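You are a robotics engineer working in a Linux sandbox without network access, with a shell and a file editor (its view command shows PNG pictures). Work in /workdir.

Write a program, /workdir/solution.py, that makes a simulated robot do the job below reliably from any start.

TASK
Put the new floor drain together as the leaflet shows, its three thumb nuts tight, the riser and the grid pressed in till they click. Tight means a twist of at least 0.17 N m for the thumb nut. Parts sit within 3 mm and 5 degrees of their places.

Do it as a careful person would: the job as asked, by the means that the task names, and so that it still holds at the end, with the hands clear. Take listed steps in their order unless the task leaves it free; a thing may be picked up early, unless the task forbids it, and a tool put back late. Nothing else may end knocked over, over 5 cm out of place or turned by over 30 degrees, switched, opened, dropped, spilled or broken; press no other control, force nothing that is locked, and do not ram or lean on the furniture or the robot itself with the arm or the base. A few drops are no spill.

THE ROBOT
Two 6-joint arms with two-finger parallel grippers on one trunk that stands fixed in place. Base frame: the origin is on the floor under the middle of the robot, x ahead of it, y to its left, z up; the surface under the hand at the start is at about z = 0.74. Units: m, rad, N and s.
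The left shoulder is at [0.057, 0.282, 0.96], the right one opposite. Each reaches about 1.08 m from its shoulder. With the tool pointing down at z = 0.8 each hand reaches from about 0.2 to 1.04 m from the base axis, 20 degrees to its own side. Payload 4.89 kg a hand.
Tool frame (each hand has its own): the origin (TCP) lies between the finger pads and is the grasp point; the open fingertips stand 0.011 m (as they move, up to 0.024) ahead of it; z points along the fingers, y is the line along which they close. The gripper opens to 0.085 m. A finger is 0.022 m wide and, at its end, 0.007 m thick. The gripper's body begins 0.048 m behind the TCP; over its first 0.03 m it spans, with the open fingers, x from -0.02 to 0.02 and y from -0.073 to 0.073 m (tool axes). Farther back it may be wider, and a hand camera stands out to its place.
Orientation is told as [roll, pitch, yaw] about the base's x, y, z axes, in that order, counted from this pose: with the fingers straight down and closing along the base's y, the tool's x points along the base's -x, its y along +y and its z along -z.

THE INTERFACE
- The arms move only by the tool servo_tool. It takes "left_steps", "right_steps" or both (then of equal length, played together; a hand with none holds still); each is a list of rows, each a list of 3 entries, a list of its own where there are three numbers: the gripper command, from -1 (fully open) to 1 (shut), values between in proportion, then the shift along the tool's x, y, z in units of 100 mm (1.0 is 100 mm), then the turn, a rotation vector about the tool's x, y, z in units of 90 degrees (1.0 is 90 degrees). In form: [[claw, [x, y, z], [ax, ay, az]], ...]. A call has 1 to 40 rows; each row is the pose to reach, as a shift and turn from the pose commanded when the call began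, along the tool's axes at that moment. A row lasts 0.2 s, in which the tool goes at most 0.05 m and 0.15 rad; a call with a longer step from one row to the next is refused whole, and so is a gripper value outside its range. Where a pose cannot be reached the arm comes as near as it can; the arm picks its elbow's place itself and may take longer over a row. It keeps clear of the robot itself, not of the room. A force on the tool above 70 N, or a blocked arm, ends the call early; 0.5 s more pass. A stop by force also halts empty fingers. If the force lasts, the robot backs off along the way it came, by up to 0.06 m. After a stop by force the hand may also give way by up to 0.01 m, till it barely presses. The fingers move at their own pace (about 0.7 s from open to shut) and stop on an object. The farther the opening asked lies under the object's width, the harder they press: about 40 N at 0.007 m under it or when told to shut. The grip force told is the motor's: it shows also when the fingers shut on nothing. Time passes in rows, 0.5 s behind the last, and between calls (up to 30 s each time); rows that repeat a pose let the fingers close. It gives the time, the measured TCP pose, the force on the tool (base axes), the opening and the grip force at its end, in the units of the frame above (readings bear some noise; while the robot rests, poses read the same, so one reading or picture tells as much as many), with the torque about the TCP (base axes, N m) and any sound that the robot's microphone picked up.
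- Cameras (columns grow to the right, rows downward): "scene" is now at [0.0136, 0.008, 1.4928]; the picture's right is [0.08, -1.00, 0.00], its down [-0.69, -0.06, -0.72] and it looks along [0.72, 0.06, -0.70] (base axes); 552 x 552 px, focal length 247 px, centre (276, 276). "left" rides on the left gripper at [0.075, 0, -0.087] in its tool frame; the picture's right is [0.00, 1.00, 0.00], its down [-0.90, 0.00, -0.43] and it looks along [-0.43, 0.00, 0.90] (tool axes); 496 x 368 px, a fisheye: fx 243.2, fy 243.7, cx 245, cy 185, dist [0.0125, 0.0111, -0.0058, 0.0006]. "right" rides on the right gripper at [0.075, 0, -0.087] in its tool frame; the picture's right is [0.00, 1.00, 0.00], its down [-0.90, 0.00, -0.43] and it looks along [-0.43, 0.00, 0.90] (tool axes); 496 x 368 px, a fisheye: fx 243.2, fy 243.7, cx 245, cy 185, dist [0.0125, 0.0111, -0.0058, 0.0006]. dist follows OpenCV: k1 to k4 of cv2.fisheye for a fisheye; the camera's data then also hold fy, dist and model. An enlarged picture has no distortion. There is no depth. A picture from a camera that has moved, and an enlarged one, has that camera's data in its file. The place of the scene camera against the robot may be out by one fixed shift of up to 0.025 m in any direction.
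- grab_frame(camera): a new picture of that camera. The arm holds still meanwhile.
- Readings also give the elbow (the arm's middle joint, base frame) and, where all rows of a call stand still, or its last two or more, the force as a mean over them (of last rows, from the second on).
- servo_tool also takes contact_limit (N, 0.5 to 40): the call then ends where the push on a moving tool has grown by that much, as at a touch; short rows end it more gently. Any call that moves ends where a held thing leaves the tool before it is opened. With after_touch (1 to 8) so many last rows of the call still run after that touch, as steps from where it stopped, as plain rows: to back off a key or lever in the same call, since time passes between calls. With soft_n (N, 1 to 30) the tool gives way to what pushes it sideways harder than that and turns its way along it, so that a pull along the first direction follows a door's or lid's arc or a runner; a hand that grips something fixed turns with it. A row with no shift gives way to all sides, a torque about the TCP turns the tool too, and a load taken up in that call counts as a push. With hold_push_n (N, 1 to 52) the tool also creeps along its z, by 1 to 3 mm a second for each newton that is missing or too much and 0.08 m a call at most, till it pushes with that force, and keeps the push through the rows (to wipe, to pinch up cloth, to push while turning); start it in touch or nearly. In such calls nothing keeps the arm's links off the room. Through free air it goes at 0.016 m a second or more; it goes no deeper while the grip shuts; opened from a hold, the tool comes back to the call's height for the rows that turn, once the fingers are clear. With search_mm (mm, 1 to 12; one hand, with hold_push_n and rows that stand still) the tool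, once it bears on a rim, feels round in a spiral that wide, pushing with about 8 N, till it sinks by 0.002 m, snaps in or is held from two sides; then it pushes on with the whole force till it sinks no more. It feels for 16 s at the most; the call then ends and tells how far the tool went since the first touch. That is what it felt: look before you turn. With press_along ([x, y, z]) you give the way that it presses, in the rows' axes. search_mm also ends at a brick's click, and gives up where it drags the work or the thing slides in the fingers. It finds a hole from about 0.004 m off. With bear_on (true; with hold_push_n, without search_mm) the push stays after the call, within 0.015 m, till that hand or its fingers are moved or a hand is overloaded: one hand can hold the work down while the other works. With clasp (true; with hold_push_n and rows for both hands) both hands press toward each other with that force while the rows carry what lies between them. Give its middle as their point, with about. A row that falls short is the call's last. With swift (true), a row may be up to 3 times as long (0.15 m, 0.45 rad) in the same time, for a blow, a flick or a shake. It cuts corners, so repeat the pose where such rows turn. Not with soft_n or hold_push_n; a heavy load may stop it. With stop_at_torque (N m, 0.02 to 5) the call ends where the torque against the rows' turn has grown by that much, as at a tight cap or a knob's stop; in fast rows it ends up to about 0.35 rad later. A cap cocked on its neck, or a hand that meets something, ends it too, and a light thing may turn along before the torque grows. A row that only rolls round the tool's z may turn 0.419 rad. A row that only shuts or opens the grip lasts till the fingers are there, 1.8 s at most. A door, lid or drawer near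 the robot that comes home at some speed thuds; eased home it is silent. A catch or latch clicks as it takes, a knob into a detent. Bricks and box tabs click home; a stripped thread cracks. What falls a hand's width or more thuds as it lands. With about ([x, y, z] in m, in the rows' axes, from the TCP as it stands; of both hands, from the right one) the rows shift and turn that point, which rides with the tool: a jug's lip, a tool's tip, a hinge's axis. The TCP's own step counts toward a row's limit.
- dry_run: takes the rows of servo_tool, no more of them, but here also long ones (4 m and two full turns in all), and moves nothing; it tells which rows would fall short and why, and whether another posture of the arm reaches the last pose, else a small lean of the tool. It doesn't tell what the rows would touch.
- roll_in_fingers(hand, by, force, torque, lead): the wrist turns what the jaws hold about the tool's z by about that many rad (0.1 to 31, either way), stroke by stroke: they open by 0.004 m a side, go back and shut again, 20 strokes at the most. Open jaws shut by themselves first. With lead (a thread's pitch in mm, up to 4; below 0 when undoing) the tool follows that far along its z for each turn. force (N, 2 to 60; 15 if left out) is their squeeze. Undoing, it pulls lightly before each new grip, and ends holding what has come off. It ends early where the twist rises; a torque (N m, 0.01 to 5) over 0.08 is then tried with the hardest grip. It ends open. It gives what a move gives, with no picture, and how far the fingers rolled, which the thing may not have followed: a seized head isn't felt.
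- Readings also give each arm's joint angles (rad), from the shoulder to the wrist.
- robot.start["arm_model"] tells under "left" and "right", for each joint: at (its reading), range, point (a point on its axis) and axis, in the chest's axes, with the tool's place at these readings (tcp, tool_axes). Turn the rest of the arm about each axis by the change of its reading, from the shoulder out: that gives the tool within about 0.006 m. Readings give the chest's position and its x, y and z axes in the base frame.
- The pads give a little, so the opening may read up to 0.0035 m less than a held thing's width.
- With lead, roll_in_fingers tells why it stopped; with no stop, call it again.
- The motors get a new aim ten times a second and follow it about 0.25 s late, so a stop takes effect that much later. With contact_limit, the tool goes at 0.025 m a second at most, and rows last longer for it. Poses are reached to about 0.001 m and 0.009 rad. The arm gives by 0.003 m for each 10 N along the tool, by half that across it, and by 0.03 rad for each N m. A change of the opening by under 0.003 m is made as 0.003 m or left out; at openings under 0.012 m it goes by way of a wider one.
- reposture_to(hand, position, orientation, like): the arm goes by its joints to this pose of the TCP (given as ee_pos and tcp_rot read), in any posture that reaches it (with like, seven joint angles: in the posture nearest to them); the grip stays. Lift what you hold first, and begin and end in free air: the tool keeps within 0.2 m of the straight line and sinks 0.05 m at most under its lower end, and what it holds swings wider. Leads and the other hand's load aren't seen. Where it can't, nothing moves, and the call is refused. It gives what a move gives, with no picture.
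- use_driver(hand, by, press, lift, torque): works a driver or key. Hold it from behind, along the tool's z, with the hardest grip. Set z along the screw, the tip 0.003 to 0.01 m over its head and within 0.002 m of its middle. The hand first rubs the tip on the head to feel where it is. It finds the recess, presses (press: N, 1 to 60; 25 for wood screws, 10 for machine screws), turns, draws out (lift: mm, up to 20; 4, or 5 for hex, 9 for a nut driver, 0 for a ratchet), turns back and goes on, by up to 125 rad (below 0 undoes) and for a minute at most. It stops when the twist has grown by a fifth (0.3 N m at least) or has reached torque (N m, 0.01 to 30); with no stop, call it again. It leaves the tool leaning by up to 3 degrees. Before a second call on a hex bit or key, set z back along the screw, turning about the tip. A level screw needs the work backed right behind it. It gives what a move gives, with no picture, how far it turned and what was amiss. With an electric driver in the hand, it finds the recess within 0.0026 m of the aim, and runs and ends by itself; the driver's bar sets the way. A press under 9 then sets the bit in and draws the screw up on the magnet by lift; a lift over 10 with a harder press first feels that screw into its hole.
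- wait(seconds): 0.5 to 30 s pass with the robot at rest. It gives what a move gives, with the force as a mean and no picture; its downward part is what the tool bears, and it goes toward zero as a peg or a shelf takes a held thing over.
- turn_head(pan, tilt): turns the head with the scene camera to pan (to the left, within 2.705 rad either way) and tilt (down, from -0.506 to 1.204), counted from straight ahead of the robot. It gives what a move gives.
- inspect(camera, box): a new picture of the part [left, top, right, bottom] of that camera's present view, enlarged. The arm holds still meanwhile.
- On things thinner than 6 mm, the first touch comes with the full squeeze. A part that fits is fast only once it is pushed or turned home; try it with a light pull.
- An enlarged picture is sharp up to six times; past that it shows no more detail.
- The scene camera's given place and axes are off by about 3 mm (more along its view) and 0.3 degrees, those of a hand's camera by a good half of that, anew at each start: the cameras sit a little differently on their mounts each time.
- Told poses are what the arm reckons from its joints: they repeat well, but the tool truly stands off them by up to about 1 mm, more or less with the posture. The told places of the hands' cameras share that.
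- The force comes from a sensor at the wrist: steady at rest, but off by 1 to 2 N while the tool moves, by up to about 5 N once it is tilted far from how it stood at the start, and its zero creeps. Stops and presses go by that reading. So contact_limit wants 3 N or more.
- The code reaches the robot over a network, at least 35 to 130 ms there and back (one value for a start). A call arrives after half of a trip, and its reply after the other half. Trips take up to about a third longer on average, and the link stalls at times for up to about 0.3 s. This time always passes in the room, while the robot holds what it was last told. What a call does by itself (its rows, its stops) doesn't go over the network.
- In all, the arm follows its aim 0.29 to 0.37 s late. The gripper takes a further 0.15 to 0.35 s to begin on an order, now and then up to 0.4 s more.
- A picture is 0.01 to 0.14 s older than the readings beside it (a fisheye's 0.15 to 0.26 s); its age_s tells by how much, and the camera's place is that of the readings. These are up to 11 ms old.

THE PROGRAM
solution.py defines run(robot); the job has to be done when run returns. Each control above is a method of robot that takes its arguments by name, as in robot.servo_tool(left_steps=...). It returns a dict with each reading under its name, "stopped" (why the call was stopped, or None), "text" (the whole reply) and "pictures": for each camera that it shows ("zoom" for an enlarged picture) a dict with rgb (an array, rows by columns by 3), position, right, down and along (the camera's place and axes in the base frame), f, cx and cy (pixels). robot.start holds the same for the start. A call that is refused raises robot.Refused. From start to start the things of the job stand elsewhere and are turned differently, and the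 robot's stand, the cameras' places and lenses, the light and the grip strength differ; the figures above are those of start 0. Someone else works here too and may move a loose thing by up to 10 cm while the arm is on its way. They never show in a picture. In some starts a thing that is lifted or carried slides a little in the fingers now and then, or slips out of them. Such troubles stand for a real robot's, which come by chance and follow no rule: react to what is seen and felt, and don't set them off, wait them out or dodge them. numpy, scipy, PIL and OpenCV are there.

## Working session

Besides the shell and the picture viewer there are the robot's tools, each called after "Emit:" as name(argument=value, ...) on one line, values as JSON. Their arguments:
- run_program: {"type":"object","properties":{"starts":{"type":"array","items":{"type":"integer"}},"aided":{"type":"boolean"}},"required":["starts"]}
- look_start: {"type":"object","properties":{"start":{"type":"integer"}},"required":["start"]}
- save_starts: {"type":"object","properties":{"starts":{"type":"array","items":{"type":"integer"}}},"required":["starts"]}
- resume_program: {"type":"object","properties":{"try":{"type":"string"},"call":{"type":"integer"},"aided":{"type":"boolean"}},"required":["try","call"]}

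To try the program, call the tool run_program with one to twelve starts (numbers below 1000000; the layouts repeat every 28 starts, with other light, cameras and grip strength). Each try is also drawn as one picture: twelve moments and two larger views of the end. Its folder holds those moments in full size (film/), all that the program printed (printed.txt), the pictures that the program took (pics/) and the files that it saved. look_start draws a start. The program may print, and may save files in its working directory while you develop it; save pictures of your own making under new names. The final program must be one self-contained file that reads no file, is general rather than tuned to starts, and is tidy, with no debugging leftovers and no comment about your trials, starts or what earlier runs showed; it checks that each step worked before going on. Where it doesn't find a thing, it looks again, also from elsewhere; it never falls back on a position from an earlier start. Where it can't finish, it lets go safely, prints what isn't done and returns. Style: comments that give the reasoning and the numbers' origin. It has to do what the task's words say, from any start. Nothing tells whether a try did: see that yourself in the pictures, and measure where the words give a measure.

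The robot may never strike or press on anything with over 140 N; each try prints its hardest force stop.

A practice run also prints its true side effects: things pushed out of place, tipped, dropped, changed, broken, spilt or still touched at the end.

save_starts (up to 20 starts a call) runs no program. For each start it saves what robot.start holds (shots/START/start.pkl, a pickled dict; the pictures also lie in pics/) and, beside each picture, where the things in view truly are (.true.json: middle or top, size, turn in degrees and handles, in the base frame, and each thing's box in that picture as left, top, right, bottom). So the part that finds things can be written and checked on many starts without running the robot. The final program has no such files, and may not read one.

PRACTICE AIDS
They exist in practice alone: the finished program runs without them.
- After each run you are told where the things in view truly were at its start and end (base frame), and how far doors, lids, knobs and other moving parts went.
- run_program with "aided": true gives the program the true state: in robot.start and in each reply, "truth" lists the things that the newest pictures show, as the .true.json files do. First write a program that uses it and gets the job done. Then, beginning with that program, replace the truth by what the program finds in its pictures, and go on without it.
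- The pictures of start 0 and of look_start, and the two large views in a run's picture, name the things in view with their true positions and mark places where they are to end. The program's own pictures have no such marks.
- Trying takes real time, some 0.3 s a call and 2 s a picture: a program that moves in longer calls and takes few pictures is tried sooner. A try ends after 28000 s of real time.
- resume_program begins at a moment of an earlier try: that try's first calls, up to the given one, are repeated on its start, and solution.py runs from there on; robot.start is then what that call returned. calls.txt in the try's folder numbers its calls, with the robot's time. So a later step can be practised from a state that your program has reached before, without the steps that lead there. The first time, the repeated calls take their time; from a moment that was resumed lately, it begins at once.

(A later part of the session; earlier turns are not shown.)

View /tmp/a.png

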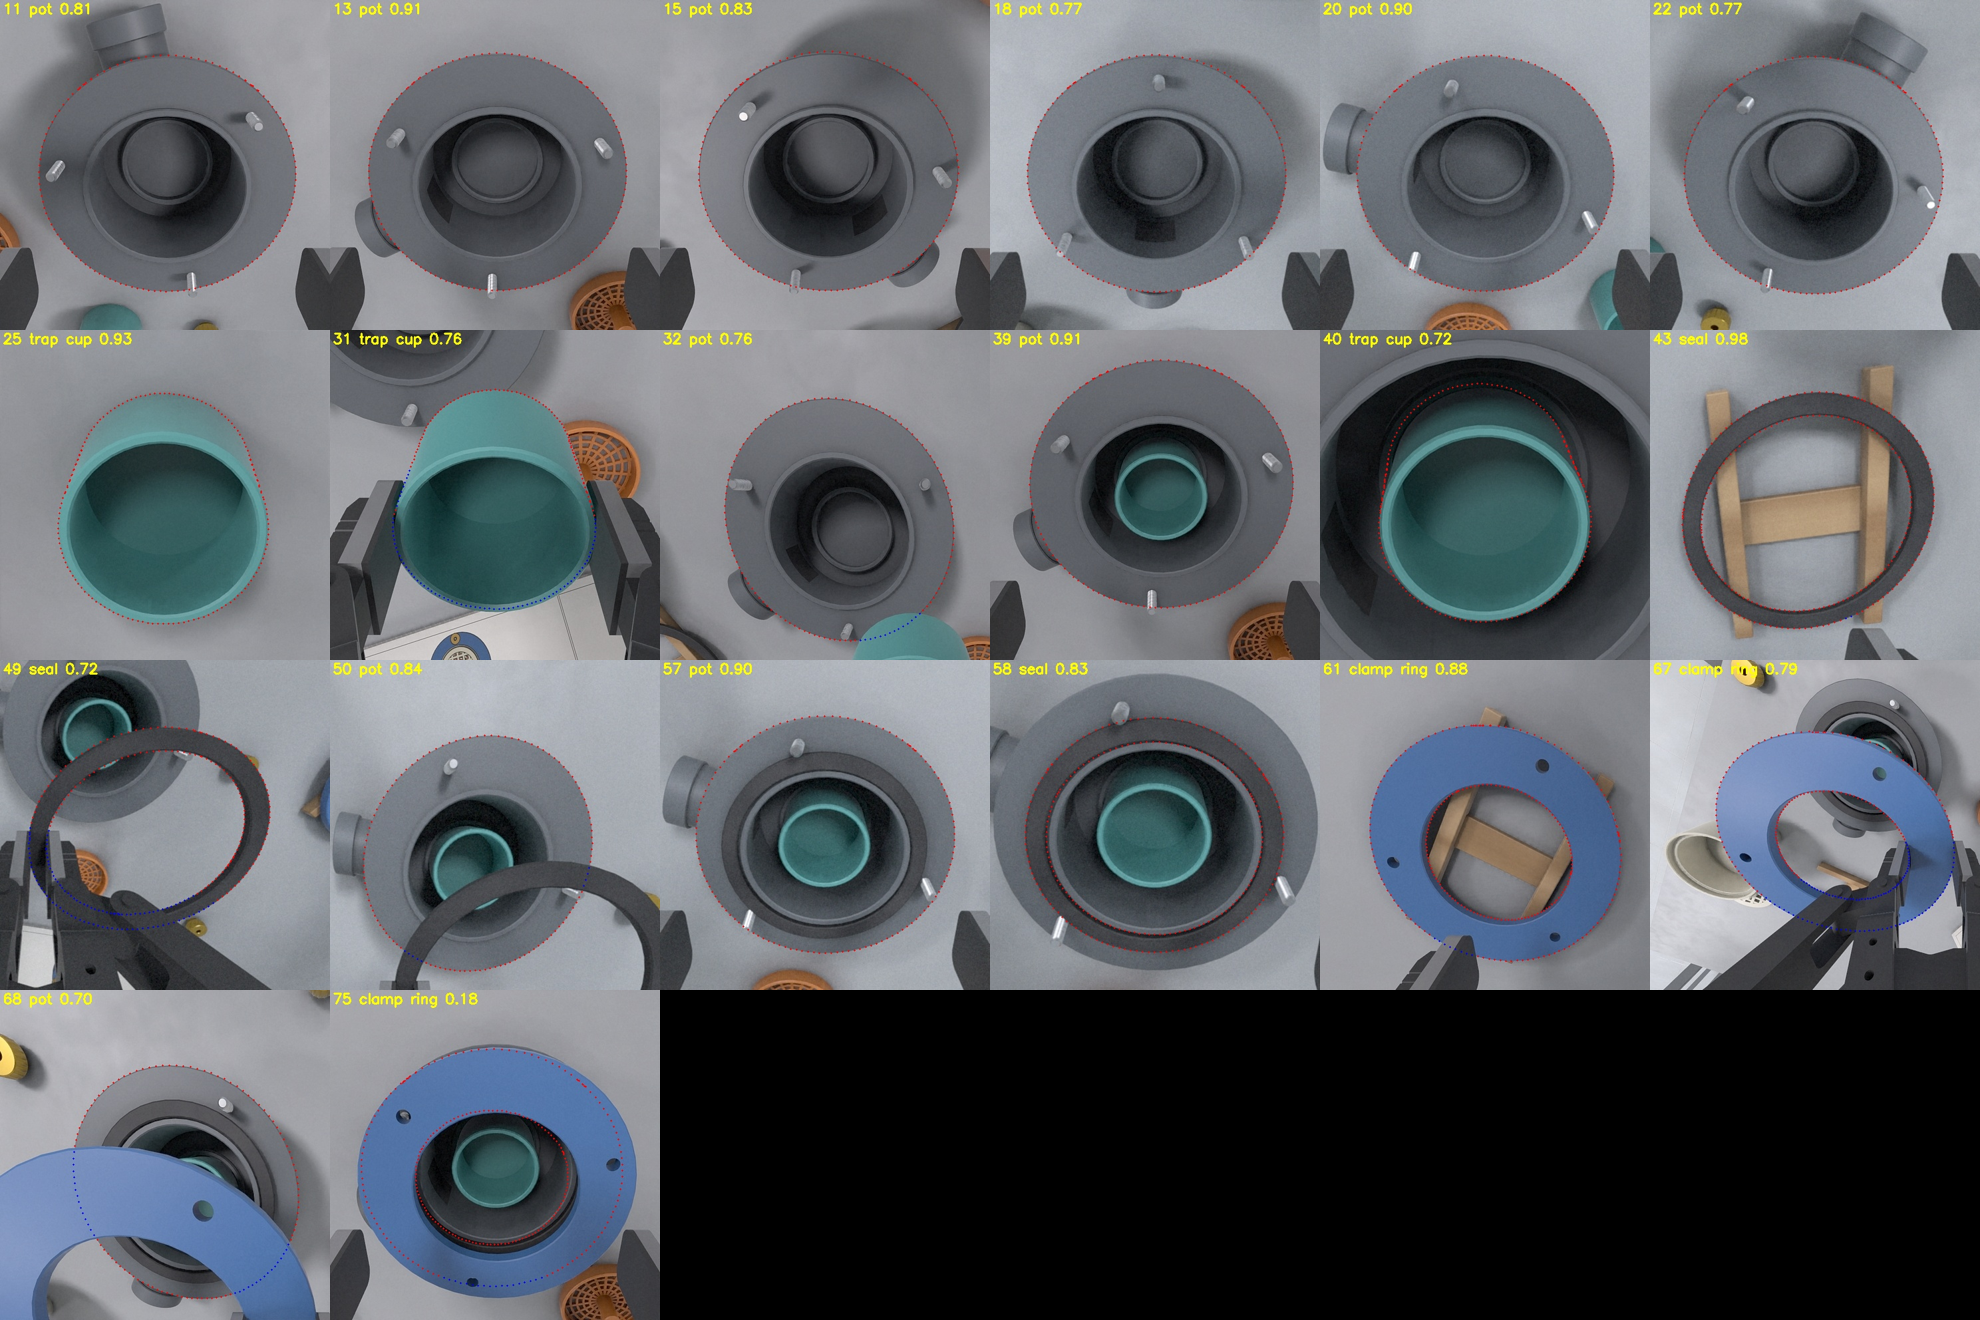

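```bash
cd /workdir; ls; cat build.sh; wc -l src/*; cat src/p1_head.py
```

```text
build.sh
dev
pics
runs
shots
show.py
solution.py
src
start0
#!/bin/bash
# build.sh [dev]
cd /workdir; cat src/p[1-9]*.py > solution.py; [ "$1" = dev ] && cat dev/debug.py >> solution.py; python -c "import ast;ast.parse(open('solution.py').read())" && wc -l solution.py
  128 src/p1_head.py
  219 src/p2_vision.py
  160 src/p3_arm.py
   44 src/p4_table.py
  512 src/p5_job.py
 1063 total
"""Assembles the floor drain: trap cup, seal, clamp ring, three thumb nuts, riser, sieve, grid."""
from collections import namedtuple
from dataclasses import dataclass, replace

import cv2
import numpy as np
from scipy.ndimage import gaussian_filter1d
from scipy.spatial.transform import Rotation

UP = np.array([0.0, 0.0, 1.0])
TABLE = 0.74


def turn(vector):
    """The rotation matrix of a rotation vector."""
    return Rotation.from_rotvec(vector).as_matrix()


def heading(angle):
    """Level unit vectors at these angles from the x axis."""
    return np.stack([np.cos(angle), np.sin(angle), np.zeros_like(angle, float)], -1)


def around(count):
    """So many angles, evenly round the circle."""
    return np.arange(count) * 2 * np.pi / count


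def unit(vectors):
    return vectors / np.linalg.norm(vectors, axis=-1, keepdims=True)


def apart(a, b):
    """The distance between places, seen from above."""
    return np.linalg.norm((a - b)[..., :2], axis=-1)


def wrap(angle, period=2 * np.pi):
    return (angle + period / 2) % period - period / 2


class Pose:
    """A place p with axes R (as columns)."""

    def __init__(self, p, R=np.eye(3)):
        self.p, self.R = np.array(p, float), R
        self.x, self.y, self.z = R.T

    def __mul__(self, other):
        return Pose(self.outward(other.p), self.R @ other.R)

    def __add__(self, shift):
        return Pose(self.p + shift, self.R)

    def inverse(self):
        return Pose(-self.p @ self.R, self.R.T)

    def outward(self, points):
        return points @ self.R.T + self.p

    def inward(self, points):
        return (points - self.p) @ self.R

    def spun(self, angle):
        """The same, turned about its own z."""
        return Pose(self.p, self.R @ turn(angle * UP))

    def at_height(self, z):
        return Pose([*self.p[:2], z], self.R)

    @property
    def yaw(self):
        return np.arctan2(self.x[1], self.x[0])

    @property
    def tilt(self):
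        """The angle between z and the vertical, be z up or down."""
        return np.arccos(min(abs(self.z[2]), 1))


Grip = namedtuple('Grip', 'radius width tips middle')


@dataclass(frozen=True)
class Part:
    name: str
    tubes: tuple
    face: tuple = None
    tint: tuple = None
    shade: float = None
    grip: Grip = None
    seat: float = 0.0
    lean: float = 0.0
    turns: int = 36

    @property
    def radius(self):
        return max(tube[1] for tube in self.tubes)

    @property
    def height(self):
        return max(tube[3] for tube in self.tubes)


POT = Part('pot', ((0, .050, 0, .004), (.046, .050, 0, .059), (.046, .076, .050, .056)),
           face=(.066, .076, .056), tint=(-.04, .03), shade=-0.6, grip=Grip(.061, .030, .050, .054))
CUP = Part('trap cup', ((0, .0272, 0, .002), (0, .028, .002, .044)),
           face=(0, .028, .025), tint=(-.55, -.03), grip=Grip(0, .056, .028, .037), seat=.004, lean=.2)
SEAL = Part('seal', ((.0524, .0595, 0, .0018), (.0505, .0595, .0018, .005)),
            face=(.0505, .0595, .003), tint=(0, 0), shade=-1.2, grip=Grip(.0547, .0095, .0015, .003), seat=.056)
RING = Part('clamp ring', ((.0487, .076, 0, .002), (.0458, .076, .002, .008)),
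            face=(.046, .076, .006), tint=(-.48, .48), grip=Grip(.0603, .030, .0007, .004), seat=.061, turns=3)
NUT = Part('thumb nut', ((0, .008, 0, .005), (0, .012, .005, .017)),
           face=(0, .012, .014), tint=(.26, -1.2), grip=Grip(0, .024, .005, .011), seat=.069)
RISER = Part('riser', ((0, .0175, 0, .042), (0, .0445, .042, .052), (.043, .0502, .052, .084)),
             face=(.02, .050, .07), tint=(.04, -.1), grip=Grip(.0465, .0085, .064, .072), seat=.018)
SIEVE = Part('sieve', ((0, .040, 0, .0012), (0, .0413, .0012, .014), (0, .007, 0, .029)),
             face=(0, .0415, .010), tint=(.64, -.82), grip=Grip(0, .014, .010, .020), seat=.067, lean=.27)
GRID = Part('grid', ((0, .044, 0, .0025), (0, .0468, .0025, .0048), (0, .014, 0, .017)),
            face=(.036, .0465, .004), tint=(.04, -.1), grip=Grip(0, .028, .006, .012), seat=.097, lean=.2, turns=4)
NUT_TOP = replace(NUT, tubes=((0, .0119, .0169, .017),))
STUDS = np.radians([60, 180, 300])
STUD_CIRCLE = 0.064
STUD_TOP = 0.075


def fingertip(opening):
    return min(0.024, 0.011 + np.sqrt(0.05714 ** 2 - (opening / 2 - 0.004925) ** 2) - 0.043045)
```

```bash
cd /workdir; cat src/p2_vision.py
```

```text
def covers(part, pose, eye, points, reach=np.inf):
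    """Which rays from the eye through the points meet the part, within reach times their length."""
    start = pose.inward(eye)
    way = pose.inward(points) - start
    rise = np.where(np.abs(way[..., 2]) < 1e-9, 1e-9, way[..., 2])
    nearest = -(way[..., :2] @ start[:2]) / np.maximum((way[..., :2] ** 2).sum(-1), 1e-12)

    def radius(t):
        return np.linalg.norm(start[:2] + t[..., None] * way[..., :2], axis=-1)

    hit = np.zeros(points.shape[:-1], bool)
    for inner, outer, low, high in part.tubes:
        first, last = np.sort([(low - start[2]) / rise, (high - start[2]) / rise], axis=0)
        last = np.minimum(last, reach)
        hit |= ((first <= last) & (radius(np.clip(nearest, first, last)) <= outer)
                & (np.maximum(radius(first), radius(last)) >= inner))
    return hit


def outline(part, pose, eye):
    """Points of the part's silhouette, with the directions out of it and along it."""
    angles = around(120)
    circles = [(r, h) for inner, outer, low, high in part.tubes for r in (inner, outer) if r
               for h in np.linspace(low, high, 2 + int((high - low) / 0.005))]
    points = pose.outward(np.vstack([r * heading(angles) + h * UP for r, h in circles]))
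    along = np.tile(heading(angles + np.pi / 2), (len(circles), 1)) @ pose.R.T
    across = unit(np.cross(points - eye, along))
    before, behind = (covers(part, pose, eye, points + s * across) for s in (-5e-5, 5e-5))
    edge = before != behind
    return points[edge], (across * np.where(before, 1, -1)[:, None])[edge], along[edge]


class Camera:
    """Where things fall in a hand camera's picture, and what stands before them."""

    def __init__(self, lens, place, tool, opening, screens):
        self.lens, self.place, self.tool, self.opening = lens, place, tool, opening
        self.eye = place.p
        self.screens = list(screens)

    def pixels(self, points):
        lens = self.lens
        x, y, z = np.moveaxis(self.place.inward(points), -1, 0)
        if lens.get('model') == 'fisheye':
            off_axis = np.maximum(np.hypot(x, y), 1e-9)
            angle = np.arctan2(off_axis, z)
            scale = angle * np.polyval([*lens['dist'][::-1], 1], angle ** 2) / off_axis
        else:
            scale = 1 / np.maximum(z, 1e-6)
        return lens['cx'] + lens['f'] * x * scale, lens['cy'] + lens.get('fy', lens['f']) * y * scale

    def shows(self, points):
        u, v = self.pixels(points)
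        rows, columns = self.lens['rgb'].shape[:2]
        shown = (u > 2) & (u < columns - 2) & (v > 2) & (v < rows - 2)
        shown &= unit(points - self.eye) @ self.place.z > 0.5
        eye, ends = self.tool.inward(self.eye), self.tool.inward(points)
        for x in (0.02, 0.012, 0.004, -0.004, -0.012):
            share = (eye[0] - x) / np.maximum(eye[0] - ends[..., 0], 1e-6)
            side = np.abs(eye[1] + share * (ends[..., 1] - eye[1])) - self.opening / 2
            back = fingertip(self.opening) - (eye[2] + share * (ends[..., 2] - eye[2]))
            finger = (x < 0.02) & (back > -0.002) & (side > -0.002) & (side < np.where(back < 0.016, 0.010, 0.017))
            knuckle = (back > 0.036) & (side < np.minimum(back - 0.012, 0.075 - self.opening / 2))
            shown &= ~((share < 1.02) & (finger | knuckle))
        for part, pose in self.screens:
            shown &= ~covers(part, pose, self.eye, points, 0.99)
        return shown


class View(Camera):
    """A picture, and the measurements that can be made in it."""

    def __init__(self, picture, white, offset, tool, opening, screens=()):
        axes = np.transpose([picture['right'], picture['down'], picture['along']])
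        super().__init__(picture, Pose(picture['position'] + tool.R @ offset, axes), tool, opening, screens)
        colours = cv2.GaussianBlur(picture['rgb'].astype(np.float32), (0, 0), 0.7)
        self.logs = np.log(colours / np.float32(white) + 0.02)
        self.light = self.logs.mean(2)
        self.tint = self.logs[..., [0, 2]] - self.logs[..., [1]]

    def sample(self, image, points):
        u, v = (np.float32(c - 0.5).reshape(len(points), -1) for c in self.pixels(points))
        values = cv2.remap(image, u, v, cv2.INTER_LINEAR, borderMode=cv2.BORDER_REPLICATE)
        return values.reshape(points.shape[:-1] + image.shape[2:])

    def likeness(self, part):
        if part.shade:
            return self.light / np.float32(part.shade)
        tint = np.float32(part.tint)
        size = np.linalg.norm(tint)
        if size > 0.2:
            return np.clip(1 - np.linalg.norm(self.tint - tint, axis=2) / size, 0, 1)
        warmth = self.tint @ tint / size ** 2
        pale = np.clip((4 - cv2.dilate(warmth, np.ones((5, 5)))) / 1.5, 0, 1)
        return np.clip(warmth, 0, 1.2) * pale * np.clip(2 * (self.light + 1.3), 0, 1)

    def fit(self, part, pose, spread, search=0.008):
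        like = self.likeness(part)
        pixel = np.linalg.norm(pose.p - self.eye) / self.lens['f']
        prior = 1 / np.array(spread) ** 2
        moved = np.zeros(6)
        for width in np.maximum(search * np.array([1, 1, .5, .25, .12, 0]), 4 * pixel):
            points, out, along = outline(part, pose, self.eye)
            shown = self.shows(points + 3 * pixel * out) & self.shows(points - pixel * out)
            if shown.sum() < max(12, 0.2 * len(shown)):
                return pose, 0.0
            points, out, along = points[shown], out[shown], along[shown]
            found, trust = self.edges(like, points, out, along, width, pixel)
            slope = np.hstack([out, np.cross(points - pose.p, out)])
            step = np.zeros(6)
            for scale in np.maximum(width * np.array([1, .5, .3, .2, .15, .15]), pixel):
                weight = trust / (1 + ((found - slope @ step) / scale) ** 2) ** 2 / (3 * scale) ** 2
                step = np.linalg.solve(slope.T * weight @ slope + np.diag(prior),
                                       slope.T @ (weight * found) - prior * moved)
            moved += step
            pose = Pose(pose.p + step[:3], turn(step[3:]) @ pose.R)
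        if part.shade:
            wall = pose.outward(part.grip.radius * heading(around(36)) + part.face[2] * UP)
            neutral = np.linalg.norm(self.sample(self.tint, wall) - part.tint, axis=1) < 0.25
            trust *= np.sum(neutral & self.shows(wall)) > 0.7 * np.sum(self.shows(wall))
        agree = np.sum(trust * (np.abs(found - slope @ step) < max(1.5 * pixel, 0.0005)))
        return pose, agree / (np.sum(shown) + 0.25 * np.sum(~shown))

    def edges(self, like, points, out, along, width, pixel):
        """How far outward of each point the likeness drops, and how clearly (0 to 1)."""
        offsets, gap = np.linspace(-1.5 * width, 1.5 * width, 61, retstep=True)
        lines = points[:, None] + offsets[:, None] * out[:, None]
        profile = np.mean([self.sample(like, lines + s * pixel * along[:, None]) for s in range(-2, 3)], 0)
        blur = max(pixel, width / 12) / gap
        drop = -3 * blur * gaussian_filter1d(profile, blur, order=1, mode='nearest')
        best = np.argmax(drop * np.exp(-0.5 * (offsets / width) ** 2), 1).clip(1, 59)
        before, peak, after = (drop[np.arange(len(best)), best + k] for k in (-1, 0, 1))
        between = (before - after) / np.minimum(2 * (before - 2 * peak + after), -1e-9)
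        return offsets[best] + gap * between.clip(-1, 1), np.clip(peak / 0.4, 0, 1)

    def find(self, part, middle, reach):
        """Places at the middle's height and within reach of it where the part seems to stand."""
        inner, outer, height = part.face
        cell = 0.003 if reach > 0.3 else 0.002
        span = np.arange(-reach - outer - 0.01, reach + outer + 0.01, cell)
        grid = middle + np.dstack([*np.meshgrid(span, span), np.full((len(span),) * 2, height)])
        like = self.likeness(part)
        if part.shade:
            like = like - np.clip(np.linalg.norm(self.tint, axis=2) / 0.2 - 1, 0, 1)
        shown = np.float32(self.shows(grid))
        like = self.sample(like, grid) * shown
        half = int((outer + 0.009) / cell)
        radius = np.hypot(*np.mgrid[-half:half + 1, -half:half + 1]) * cell
        means, enough = [], apart(grid, middle) < reach
        for zone in ((radius >= inner) & (radius < outer), (radius > outer) & (radius <= half * cell)):
            kernel = np.float32(zone / zone.sum())
            share = cv2.filter2D(shown, -1, kernel)
            means.append(cv2.filter2D(like, -1, kernel) / np.maximum(share, 1e-3))
            enough &= share > 0.4
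        score = (means[0] - means[1]) * enough
        places = []
        while len(places) < 8 and score.max() > 0.25:
            peak = grid[np.unravel_index(score.argmax(), score.shape)]
            places.append(Pose(peak - height * UP))
            score[apart(grid, peak) < 0.018] = 0
        return places

    def pin_strength(self, tops, pose, radius, length):
        """How clearly a round pin or hole, along the pose's z, shows with its top at each place."""
        side = unit(np.cross(tops - self.eye, pose.z))[:, None]
        depths = np.arange(0.002, length, 0.002)[:, None]
        rim = np.broadcast_to(heading(around(16)) @ pose.R.T, (len(tops), 16, 3))
        out = np.hstack([rim, *(np.repeat(s * side, len(depths), 1) for s in (1, -1))])
        points = tops[:, None] + radius * out - np.vstack([np.zeros((16, 1)), depths, depths]) * pose.z
        step = self.sample(self.logs, points + 0.0005 * out) - self.sample(self.logs, points - 0.0005 * out)
        return np.mean(np.tanh(np.linalg.norm(step, axis=2) / 0.4) * self.shows(points), 1)

    def align_pins(self, pose, height, radius, length):
        """The pose, turned the least way till its stud places lie on pins or holes, and their strength."""
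        angles = wrap(around(1800)[:600], 2 * np.pi / 3)
        strength = sum(self.pin_strength(pose.outward(STUD_CIRCLE * heading(angles + stud) + height * UP),
                                         pose, radius, length) for stud in STUDS)
        strength = gaussian_filter1d(strength, 1.5, mode='wrap')
        return pose.spun(angles[strength.argmax()]), strength.max() - np.median(strength)

    def align_bars(self, pose):
        """The grid's pose, turned till its x runs along a bar."""
        span = np.arange(-0.035, 0.035, 0.0005)
        x, y = np.meshgrid(span, span)
        points = pose.outward(np.dstack([x, y, np.full_like(x, 0.0048)]))
        slope_y, slope_x = np.gradient(cv2.GaussianBlur(self.sample(self.light, points), (0, 0), 1))
        slope = (slope_x + 1j * slope_y)[(np.abs(np.hypot(x, y) - 0.028) < 0.006) & self.shows(points)]
        return pose.spun(np.angle(np.sum(slope ** 4 / (np.abs(slope) ** 2 + 1e-9))) / 4)

    def outlet_strength(self, pot):
        """How much darker than the table beside it the picture is where this pose has the outlet."""
        points = pot.outward(np.array([[[x, y, 0.035] for y in (-0.032, -0.008, 0.008, 0.032)]
                                       for x in (0.086, 0.090, 0.094)]))
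        seen = (self.shows(points) & ~covers(POT, pot, self.eye, points)).all(1)
        return np.sum(self.sample(self.light, points) @ [1, -1, -1, 1] * seen)


def leaflet_face(across, up):
    """Points of the leaflet's front, from the middle of its foot: it leans back by 20 degrees."""
    return np.stack(np.broadcast_arrays(up * np.sin(0.35), across, up * np.cos(0.35)), -1).reshape(-1, 3)


def find_leaflet(views):
    """Where the leaflet, a tent card 0.42 m wide with a 0.28 m front, stands; None if it isn't seen."""
    across, up = np.linspace(-0.19, 0.19, 9), np.linspace(0.03, 0.25, 5)
    inside, outside = (np.vstack([leaflet_face(across, s), leaflet_face(0.21 - s, up), leaflet_face(s - 0.21, up)])
                       for s in (0.012, -0.012))
    feet = np.stack(np.meshgrid(np.arange(0.75, 1.3, 0.012), np.arange(-0.45, 0.45, 0.012), TABLE), -1).reshape(-1, 1, 3)
    brights = [cv2.GaussianBlur(view.likeness(GRID) + view.light, (0, 0), 1.5) for view in views]
    best, leaflet = 0.1, None
    for yaw in np.arange(-0.5, 0.51, 0.05):
        on, off = (feet + points @ turn(yaw * UP).T for points in (inside, outside))
        score = np.mean([np.clip(view.sample(bright, on) - view.sample(bright, off), -0.6, 0.6)
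                         * view.shows(on) * view.shows(off) for view, bright in zip(views, brights)], (0, 2))
        if score.max() > best:
            best, leaflet = score.max(), Pose(feet[score.argmax(), 0], turn(yaw * UP))
    return leaflet
```

```bash
cd /workdir; cat src/p3_arm.py src/p4_table.py
```

```text
class Mishap(Exception):
    """A step went wrong; it is begun again after a fresh look."""


class GiveUp(Exception):
    """The job cannot be finished."""


HAND_DOWN = np.diag([-1.0, 1.0, -1.0])
OPEN = 0.085


def hand_axes(yaw, lean=np.zeros(3)):
    """Fingers down, turned by yaw about the vertical, then leant by a level rotation vector."""
    return turn(lean) @ turn(yaw * UP) @ HAND_DOWN


class Link:
    """Calls the robot's controls and keeps the latest readings."""

    def __init__(self, robot):
        self.robot, self.readings = robot, dict(robot.start)

    def __call__(self, control, **arguments):
        try:
            reply = getattr(self.robot, control)(**arguments)
        except self.robot.Refused as refusal:
            raise Mishap(f'{control} was refused: {refusal}') from None
        self.readings.update(reply)
        return reply


class Arm:
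    STRETCH = 0.808

    def __init__(self, link, name, side):
        self.link, self.name, self.side = link, name, side
        self.base = np.array([0.06, 0.42 * side, 0.96])
        self.claw = -1.0
        self.load = None
        self.hold = None
        self.lens = link.readings['pictures'][name]
        axes = np.transpose([self.lens[axis] for axis in ('right', 'down', 'along')])
        self.mount = self.tool.inverse() * Pose(self.lens['position'], axes)
        self.offset = np.zeros(3)
        self.white = None

    def read(self, what):
        return np.array(self.link.readings[f'{self.name}_{what}'])

    @property
    def tool(self):
        return Pose(self.read('ee_pos'), Rotation.from_euler('xyz', self.read('tcp_rot')).as_matrix() @ HAND_DOWN)

    @property
    def opening(self):
        return float(self.read('width'))

    def wrist(self, tool):
        """The azimuth of the arm's plane and the middle of the first wrist joint."""
        way = tool.p - 0.2422 * tool.z - self.base
        azimuth = np.arctan2(way[1], way[0]) + self.side * np.arcsin(min(0.134 / np.hypot(*way[:2]), 1))
        return azimuth, self.base + way - 0.0998 * unit(np.cross(tool.z, heading(azimuth + np.pi / 2)))

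    def stretch(self, tool):
        azimuth, joint = self.wrist(tool)
        return np.hypot((joint - self.base) @ heading(azimuth), joint[2] - self.base[2])

    def within_reach(self, tool):
        while self.stretch(tool) > self.STRETCH and apart(tool.p, self.base) > 0.5:
            tool += -0.003 * heading(self.wrist(tool)[0])
        return tool

    def bearing(self, tool):
        """The tool's yaw, within half a turn of the arm's azimuth, and its lean."""
        lean = np.cross(-UP, tool.z)
        lean *= np.arccos(np.clip(-tool.z[2], -1, 1)) / max(np.linalg.norm(lean), 1e-9)
        azimuth = self.wrist(tool)[0]
        return azimuth + wrap(Pose(tool.p, turn(-lean) @ tool.R @ HAND_DOWN).yaw - azimuth), lean

    def twist(self, tool):
        return self.bearing(tool)[0] - self.wrist(tool)[0]

    def balls(self, tool, opening):
        """Balls (x, y, z, radius) that fill the hand and the wrist; the first four are the fingertips."""
        tip, half = fingertip(opening), opening / 2
        hand = np.array([*[(x, s * (half + 0.0035), tip - 0.004, 0.005) for x in (-0.007, 0.007) for s in (1, -1)],
                         *[(0, s * y, z, r) for s in (1, -1) for y, z, r in (
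                             (half + 0.005, tip - 0.024, 0.011), (half + 0.012, tip - 0.048, 0.017),
                             (0.032 + half / 2, -0.064, 0.020))],
                         (0.075, 0, -0.087, 0.024), (0.05, 0, -0.11, 0.02),
                         (0, 0, -0.085, 0.04), (0, 0, -0.14, 0.042), (0, 0, -0.19, 0.05), (0, 0, -0.25, 0.055)])
        hand[:, :3] = tool.outward(hand[:, :3])
        azimuth, joint = self.wrist(tool)
        outer = self.side * heading(azimuth + np.pi / 2)
        return np.vstack([hand, *([*(joint + shift * outer), 0.055] for shift in (0, 0.065, 0.13))])

    def row(self, step=Pose((0, 0, 0))):
        return [self.claw, (step.p * 10).tolist(), (Rotation.from_matrix(step.R).as_rotvec() * 2 / np.pi).tolist()]

    def aim_fingers(self, opening):
        self.claw = float(np.clip(1 - 2 * opening / OPEN, -1, 1))

    def play(self, rows, **options):
        reply = self.link('servo_tool', **{f'{self.name}_steps': rows}, **options)
        if self.load and self.opening < self.load.grip.width - 0.005:
            part, self.load = self.load, None
            raise Mishap(f'the {part.name} slipped out of the fingers')
        return reply

    def set_fingers(self, opening):
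        self.aim_fingers(opening)
        self.play([self.row()])

    def move(self, goal, touch=None, settle=0, pace=0.045):
        """Goes straight to the goal; with touch (N) slowly, and returns whether something stopped it."""
        while True:
            here = self.tool
            (yaw, lean), (goal_yaw, goal_lean) = self.bearing(here), self.bearing(goal)
            angle = abs(goal_yaw - yaw) + np.linalg.norm(goal_lean - lean)
            count = int(max(np.linalg.norm(goal.p - here.p) / pace, angle / 0.14)) + 1
            rows = [self.row(here.inverse() * Pose(here.p + share * (goal.p - here.p), hand_axes(
                yaw + share * (goal_yaw - yaw), lean + share * (goal_lean - lean))))
                for share in np.arange(1, min(count, 21) + 1) / count]
            stopped = self.play(rows + rows[-1:] * settle, **({'contact_limit': touch} if touch else {}))['stopped']
            if stopped and not touch:
                raise Mishap(f'the {self.name} hand was stopped: {stopped}')
            if stopped or count <= 21:
                return bool(stopped)

    def roll(self, angle, opening, **options):
        """Sets the fingers, then turns about the tool's z; forward it follows the 1 mm thread."""
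        self.aim_fingers(opening)
        count = int(abs(angle) / 0.41) + 1
        return self.play([[self.claw, [0, 0, max(a, 0) / (2 * np.pi) * 0.01], [0, 0, a * 2 / np.pi]]
                          for a in np.linspace(0, angle, count + 1).tolist()], **options)

    def camera(self, tool, opening=None, screens=()):
        """What the camera would have in view from this pose of the tool."""
        held = [(self.load, tool * self.hold)] if self.load else []
        return Camera(self.lens, tool * self.mount + tool.R @ self.offset, tool,
                      self.opening if opening is None else opening, [*screens, *held])

    def look(self, part=None, pose=None, screens=()):
        """A picture: the whole view, or enlarged round a part at a pose."""
        if part is None:
            picture = self.link('grab_frame', camera=self.name)['pictures'][self.name]
        else:
            rim = (part.radius + 0.014) * heading(around(24))
            u, v = self.camera(self.tool).pixels(pose.outward(np.vstack([rim, rim + part.height * UP])))
            rows, columns = self.lens['rgb'].shape[:2]
            box = [int(np.clip(u.min(), 0, columns - 40)), int(np.clip(v.min(), 0, rows - 40)),
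                   int(np.clip(u.max(), 40, columns)), int(np.clip(v.max(), 40, rows))]
            picture = self.link('inspect', camera=self.name, box=box)['pictures']['zoom']
        if self.white is None:
            self.white = np.median(picture['rgb'][60:200, 120:380], (0, 1))
        held = [(self.load, self.tool * self.hold)] if self.load and part is not self.load else []
        return View(picture, self.white, self.offset, self.tool, self.opening, [*screens, *held])


class Thing:
    """A loose part on the table."""

    def __init__(self, part, pose):
        self.part, self.pose = part, pose


def clearance(balls, posts):
    """The least gap between balls (x, y, z, radius) and posts (x, y, top, radius) that stand on the table."""
    beside = np.maximum(apart(balls[:, None], posts) - posts[:, 3], 0)
    above = np.maximum(balls[:, None, 2] - posts[:, 2], 0)
    return np.min(np.hypot(beside, above) - balls[:, 3:], initial=1.0)


def grips(part, pose, leans):
    """Poses of the tool that hold the part: round its middle, or by its wall with one finger inside."""
    grip = part.grip
    for angle in around(24):
        for hand in ((1, -1) if grip.radius else (1,)):
            for lean in leans:
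                axes = hand_axes(angle + hand * np.pi / 2, lean * heading(angle))
                sink = (grip.middle - grip.tips - 0.011 * abs(np.sin(lean))) / np.cos(lean)
                pad = grip.radius * heading(angle) + grip.middle * UP
                yield pose * Pose(pad + (sink - fingertip(grip.width)) * axes[:, 2], axes)


def burden(arm, tool, opening, posts):
    """How unwelcome a pose of the hand is; infinite if it is out of reach or something is in the way."""
    stretch, twist = max(arm.stretch(tool), arm.stretch(tool + 0.03 * UP)), abs(arm.twist(tool))
    if stretch > arm.STRETCH or twist > 2.7:
        return np.inf
    balls = arm.balls(tool, opening)
    gap = min(clearance(balls, posts), np.min(balls[6:, 2] - balls[6:, 3]) - TABLE)
    if gap < 0.002:
        return np.inf
    return 6 * tool.tilt + 0.2 * twist + 20 * max(stretch - 0.78, 0) + 0.02 / min(gap, 0.025)


def best_of(options, cost):
    """The option that costs least, or None if each costs infinitely much."""
    costs = [cost(option) for option in options]
    return options[int(np.argmin(costs))] if costs and np.isfinite(min(costs)) else None
```

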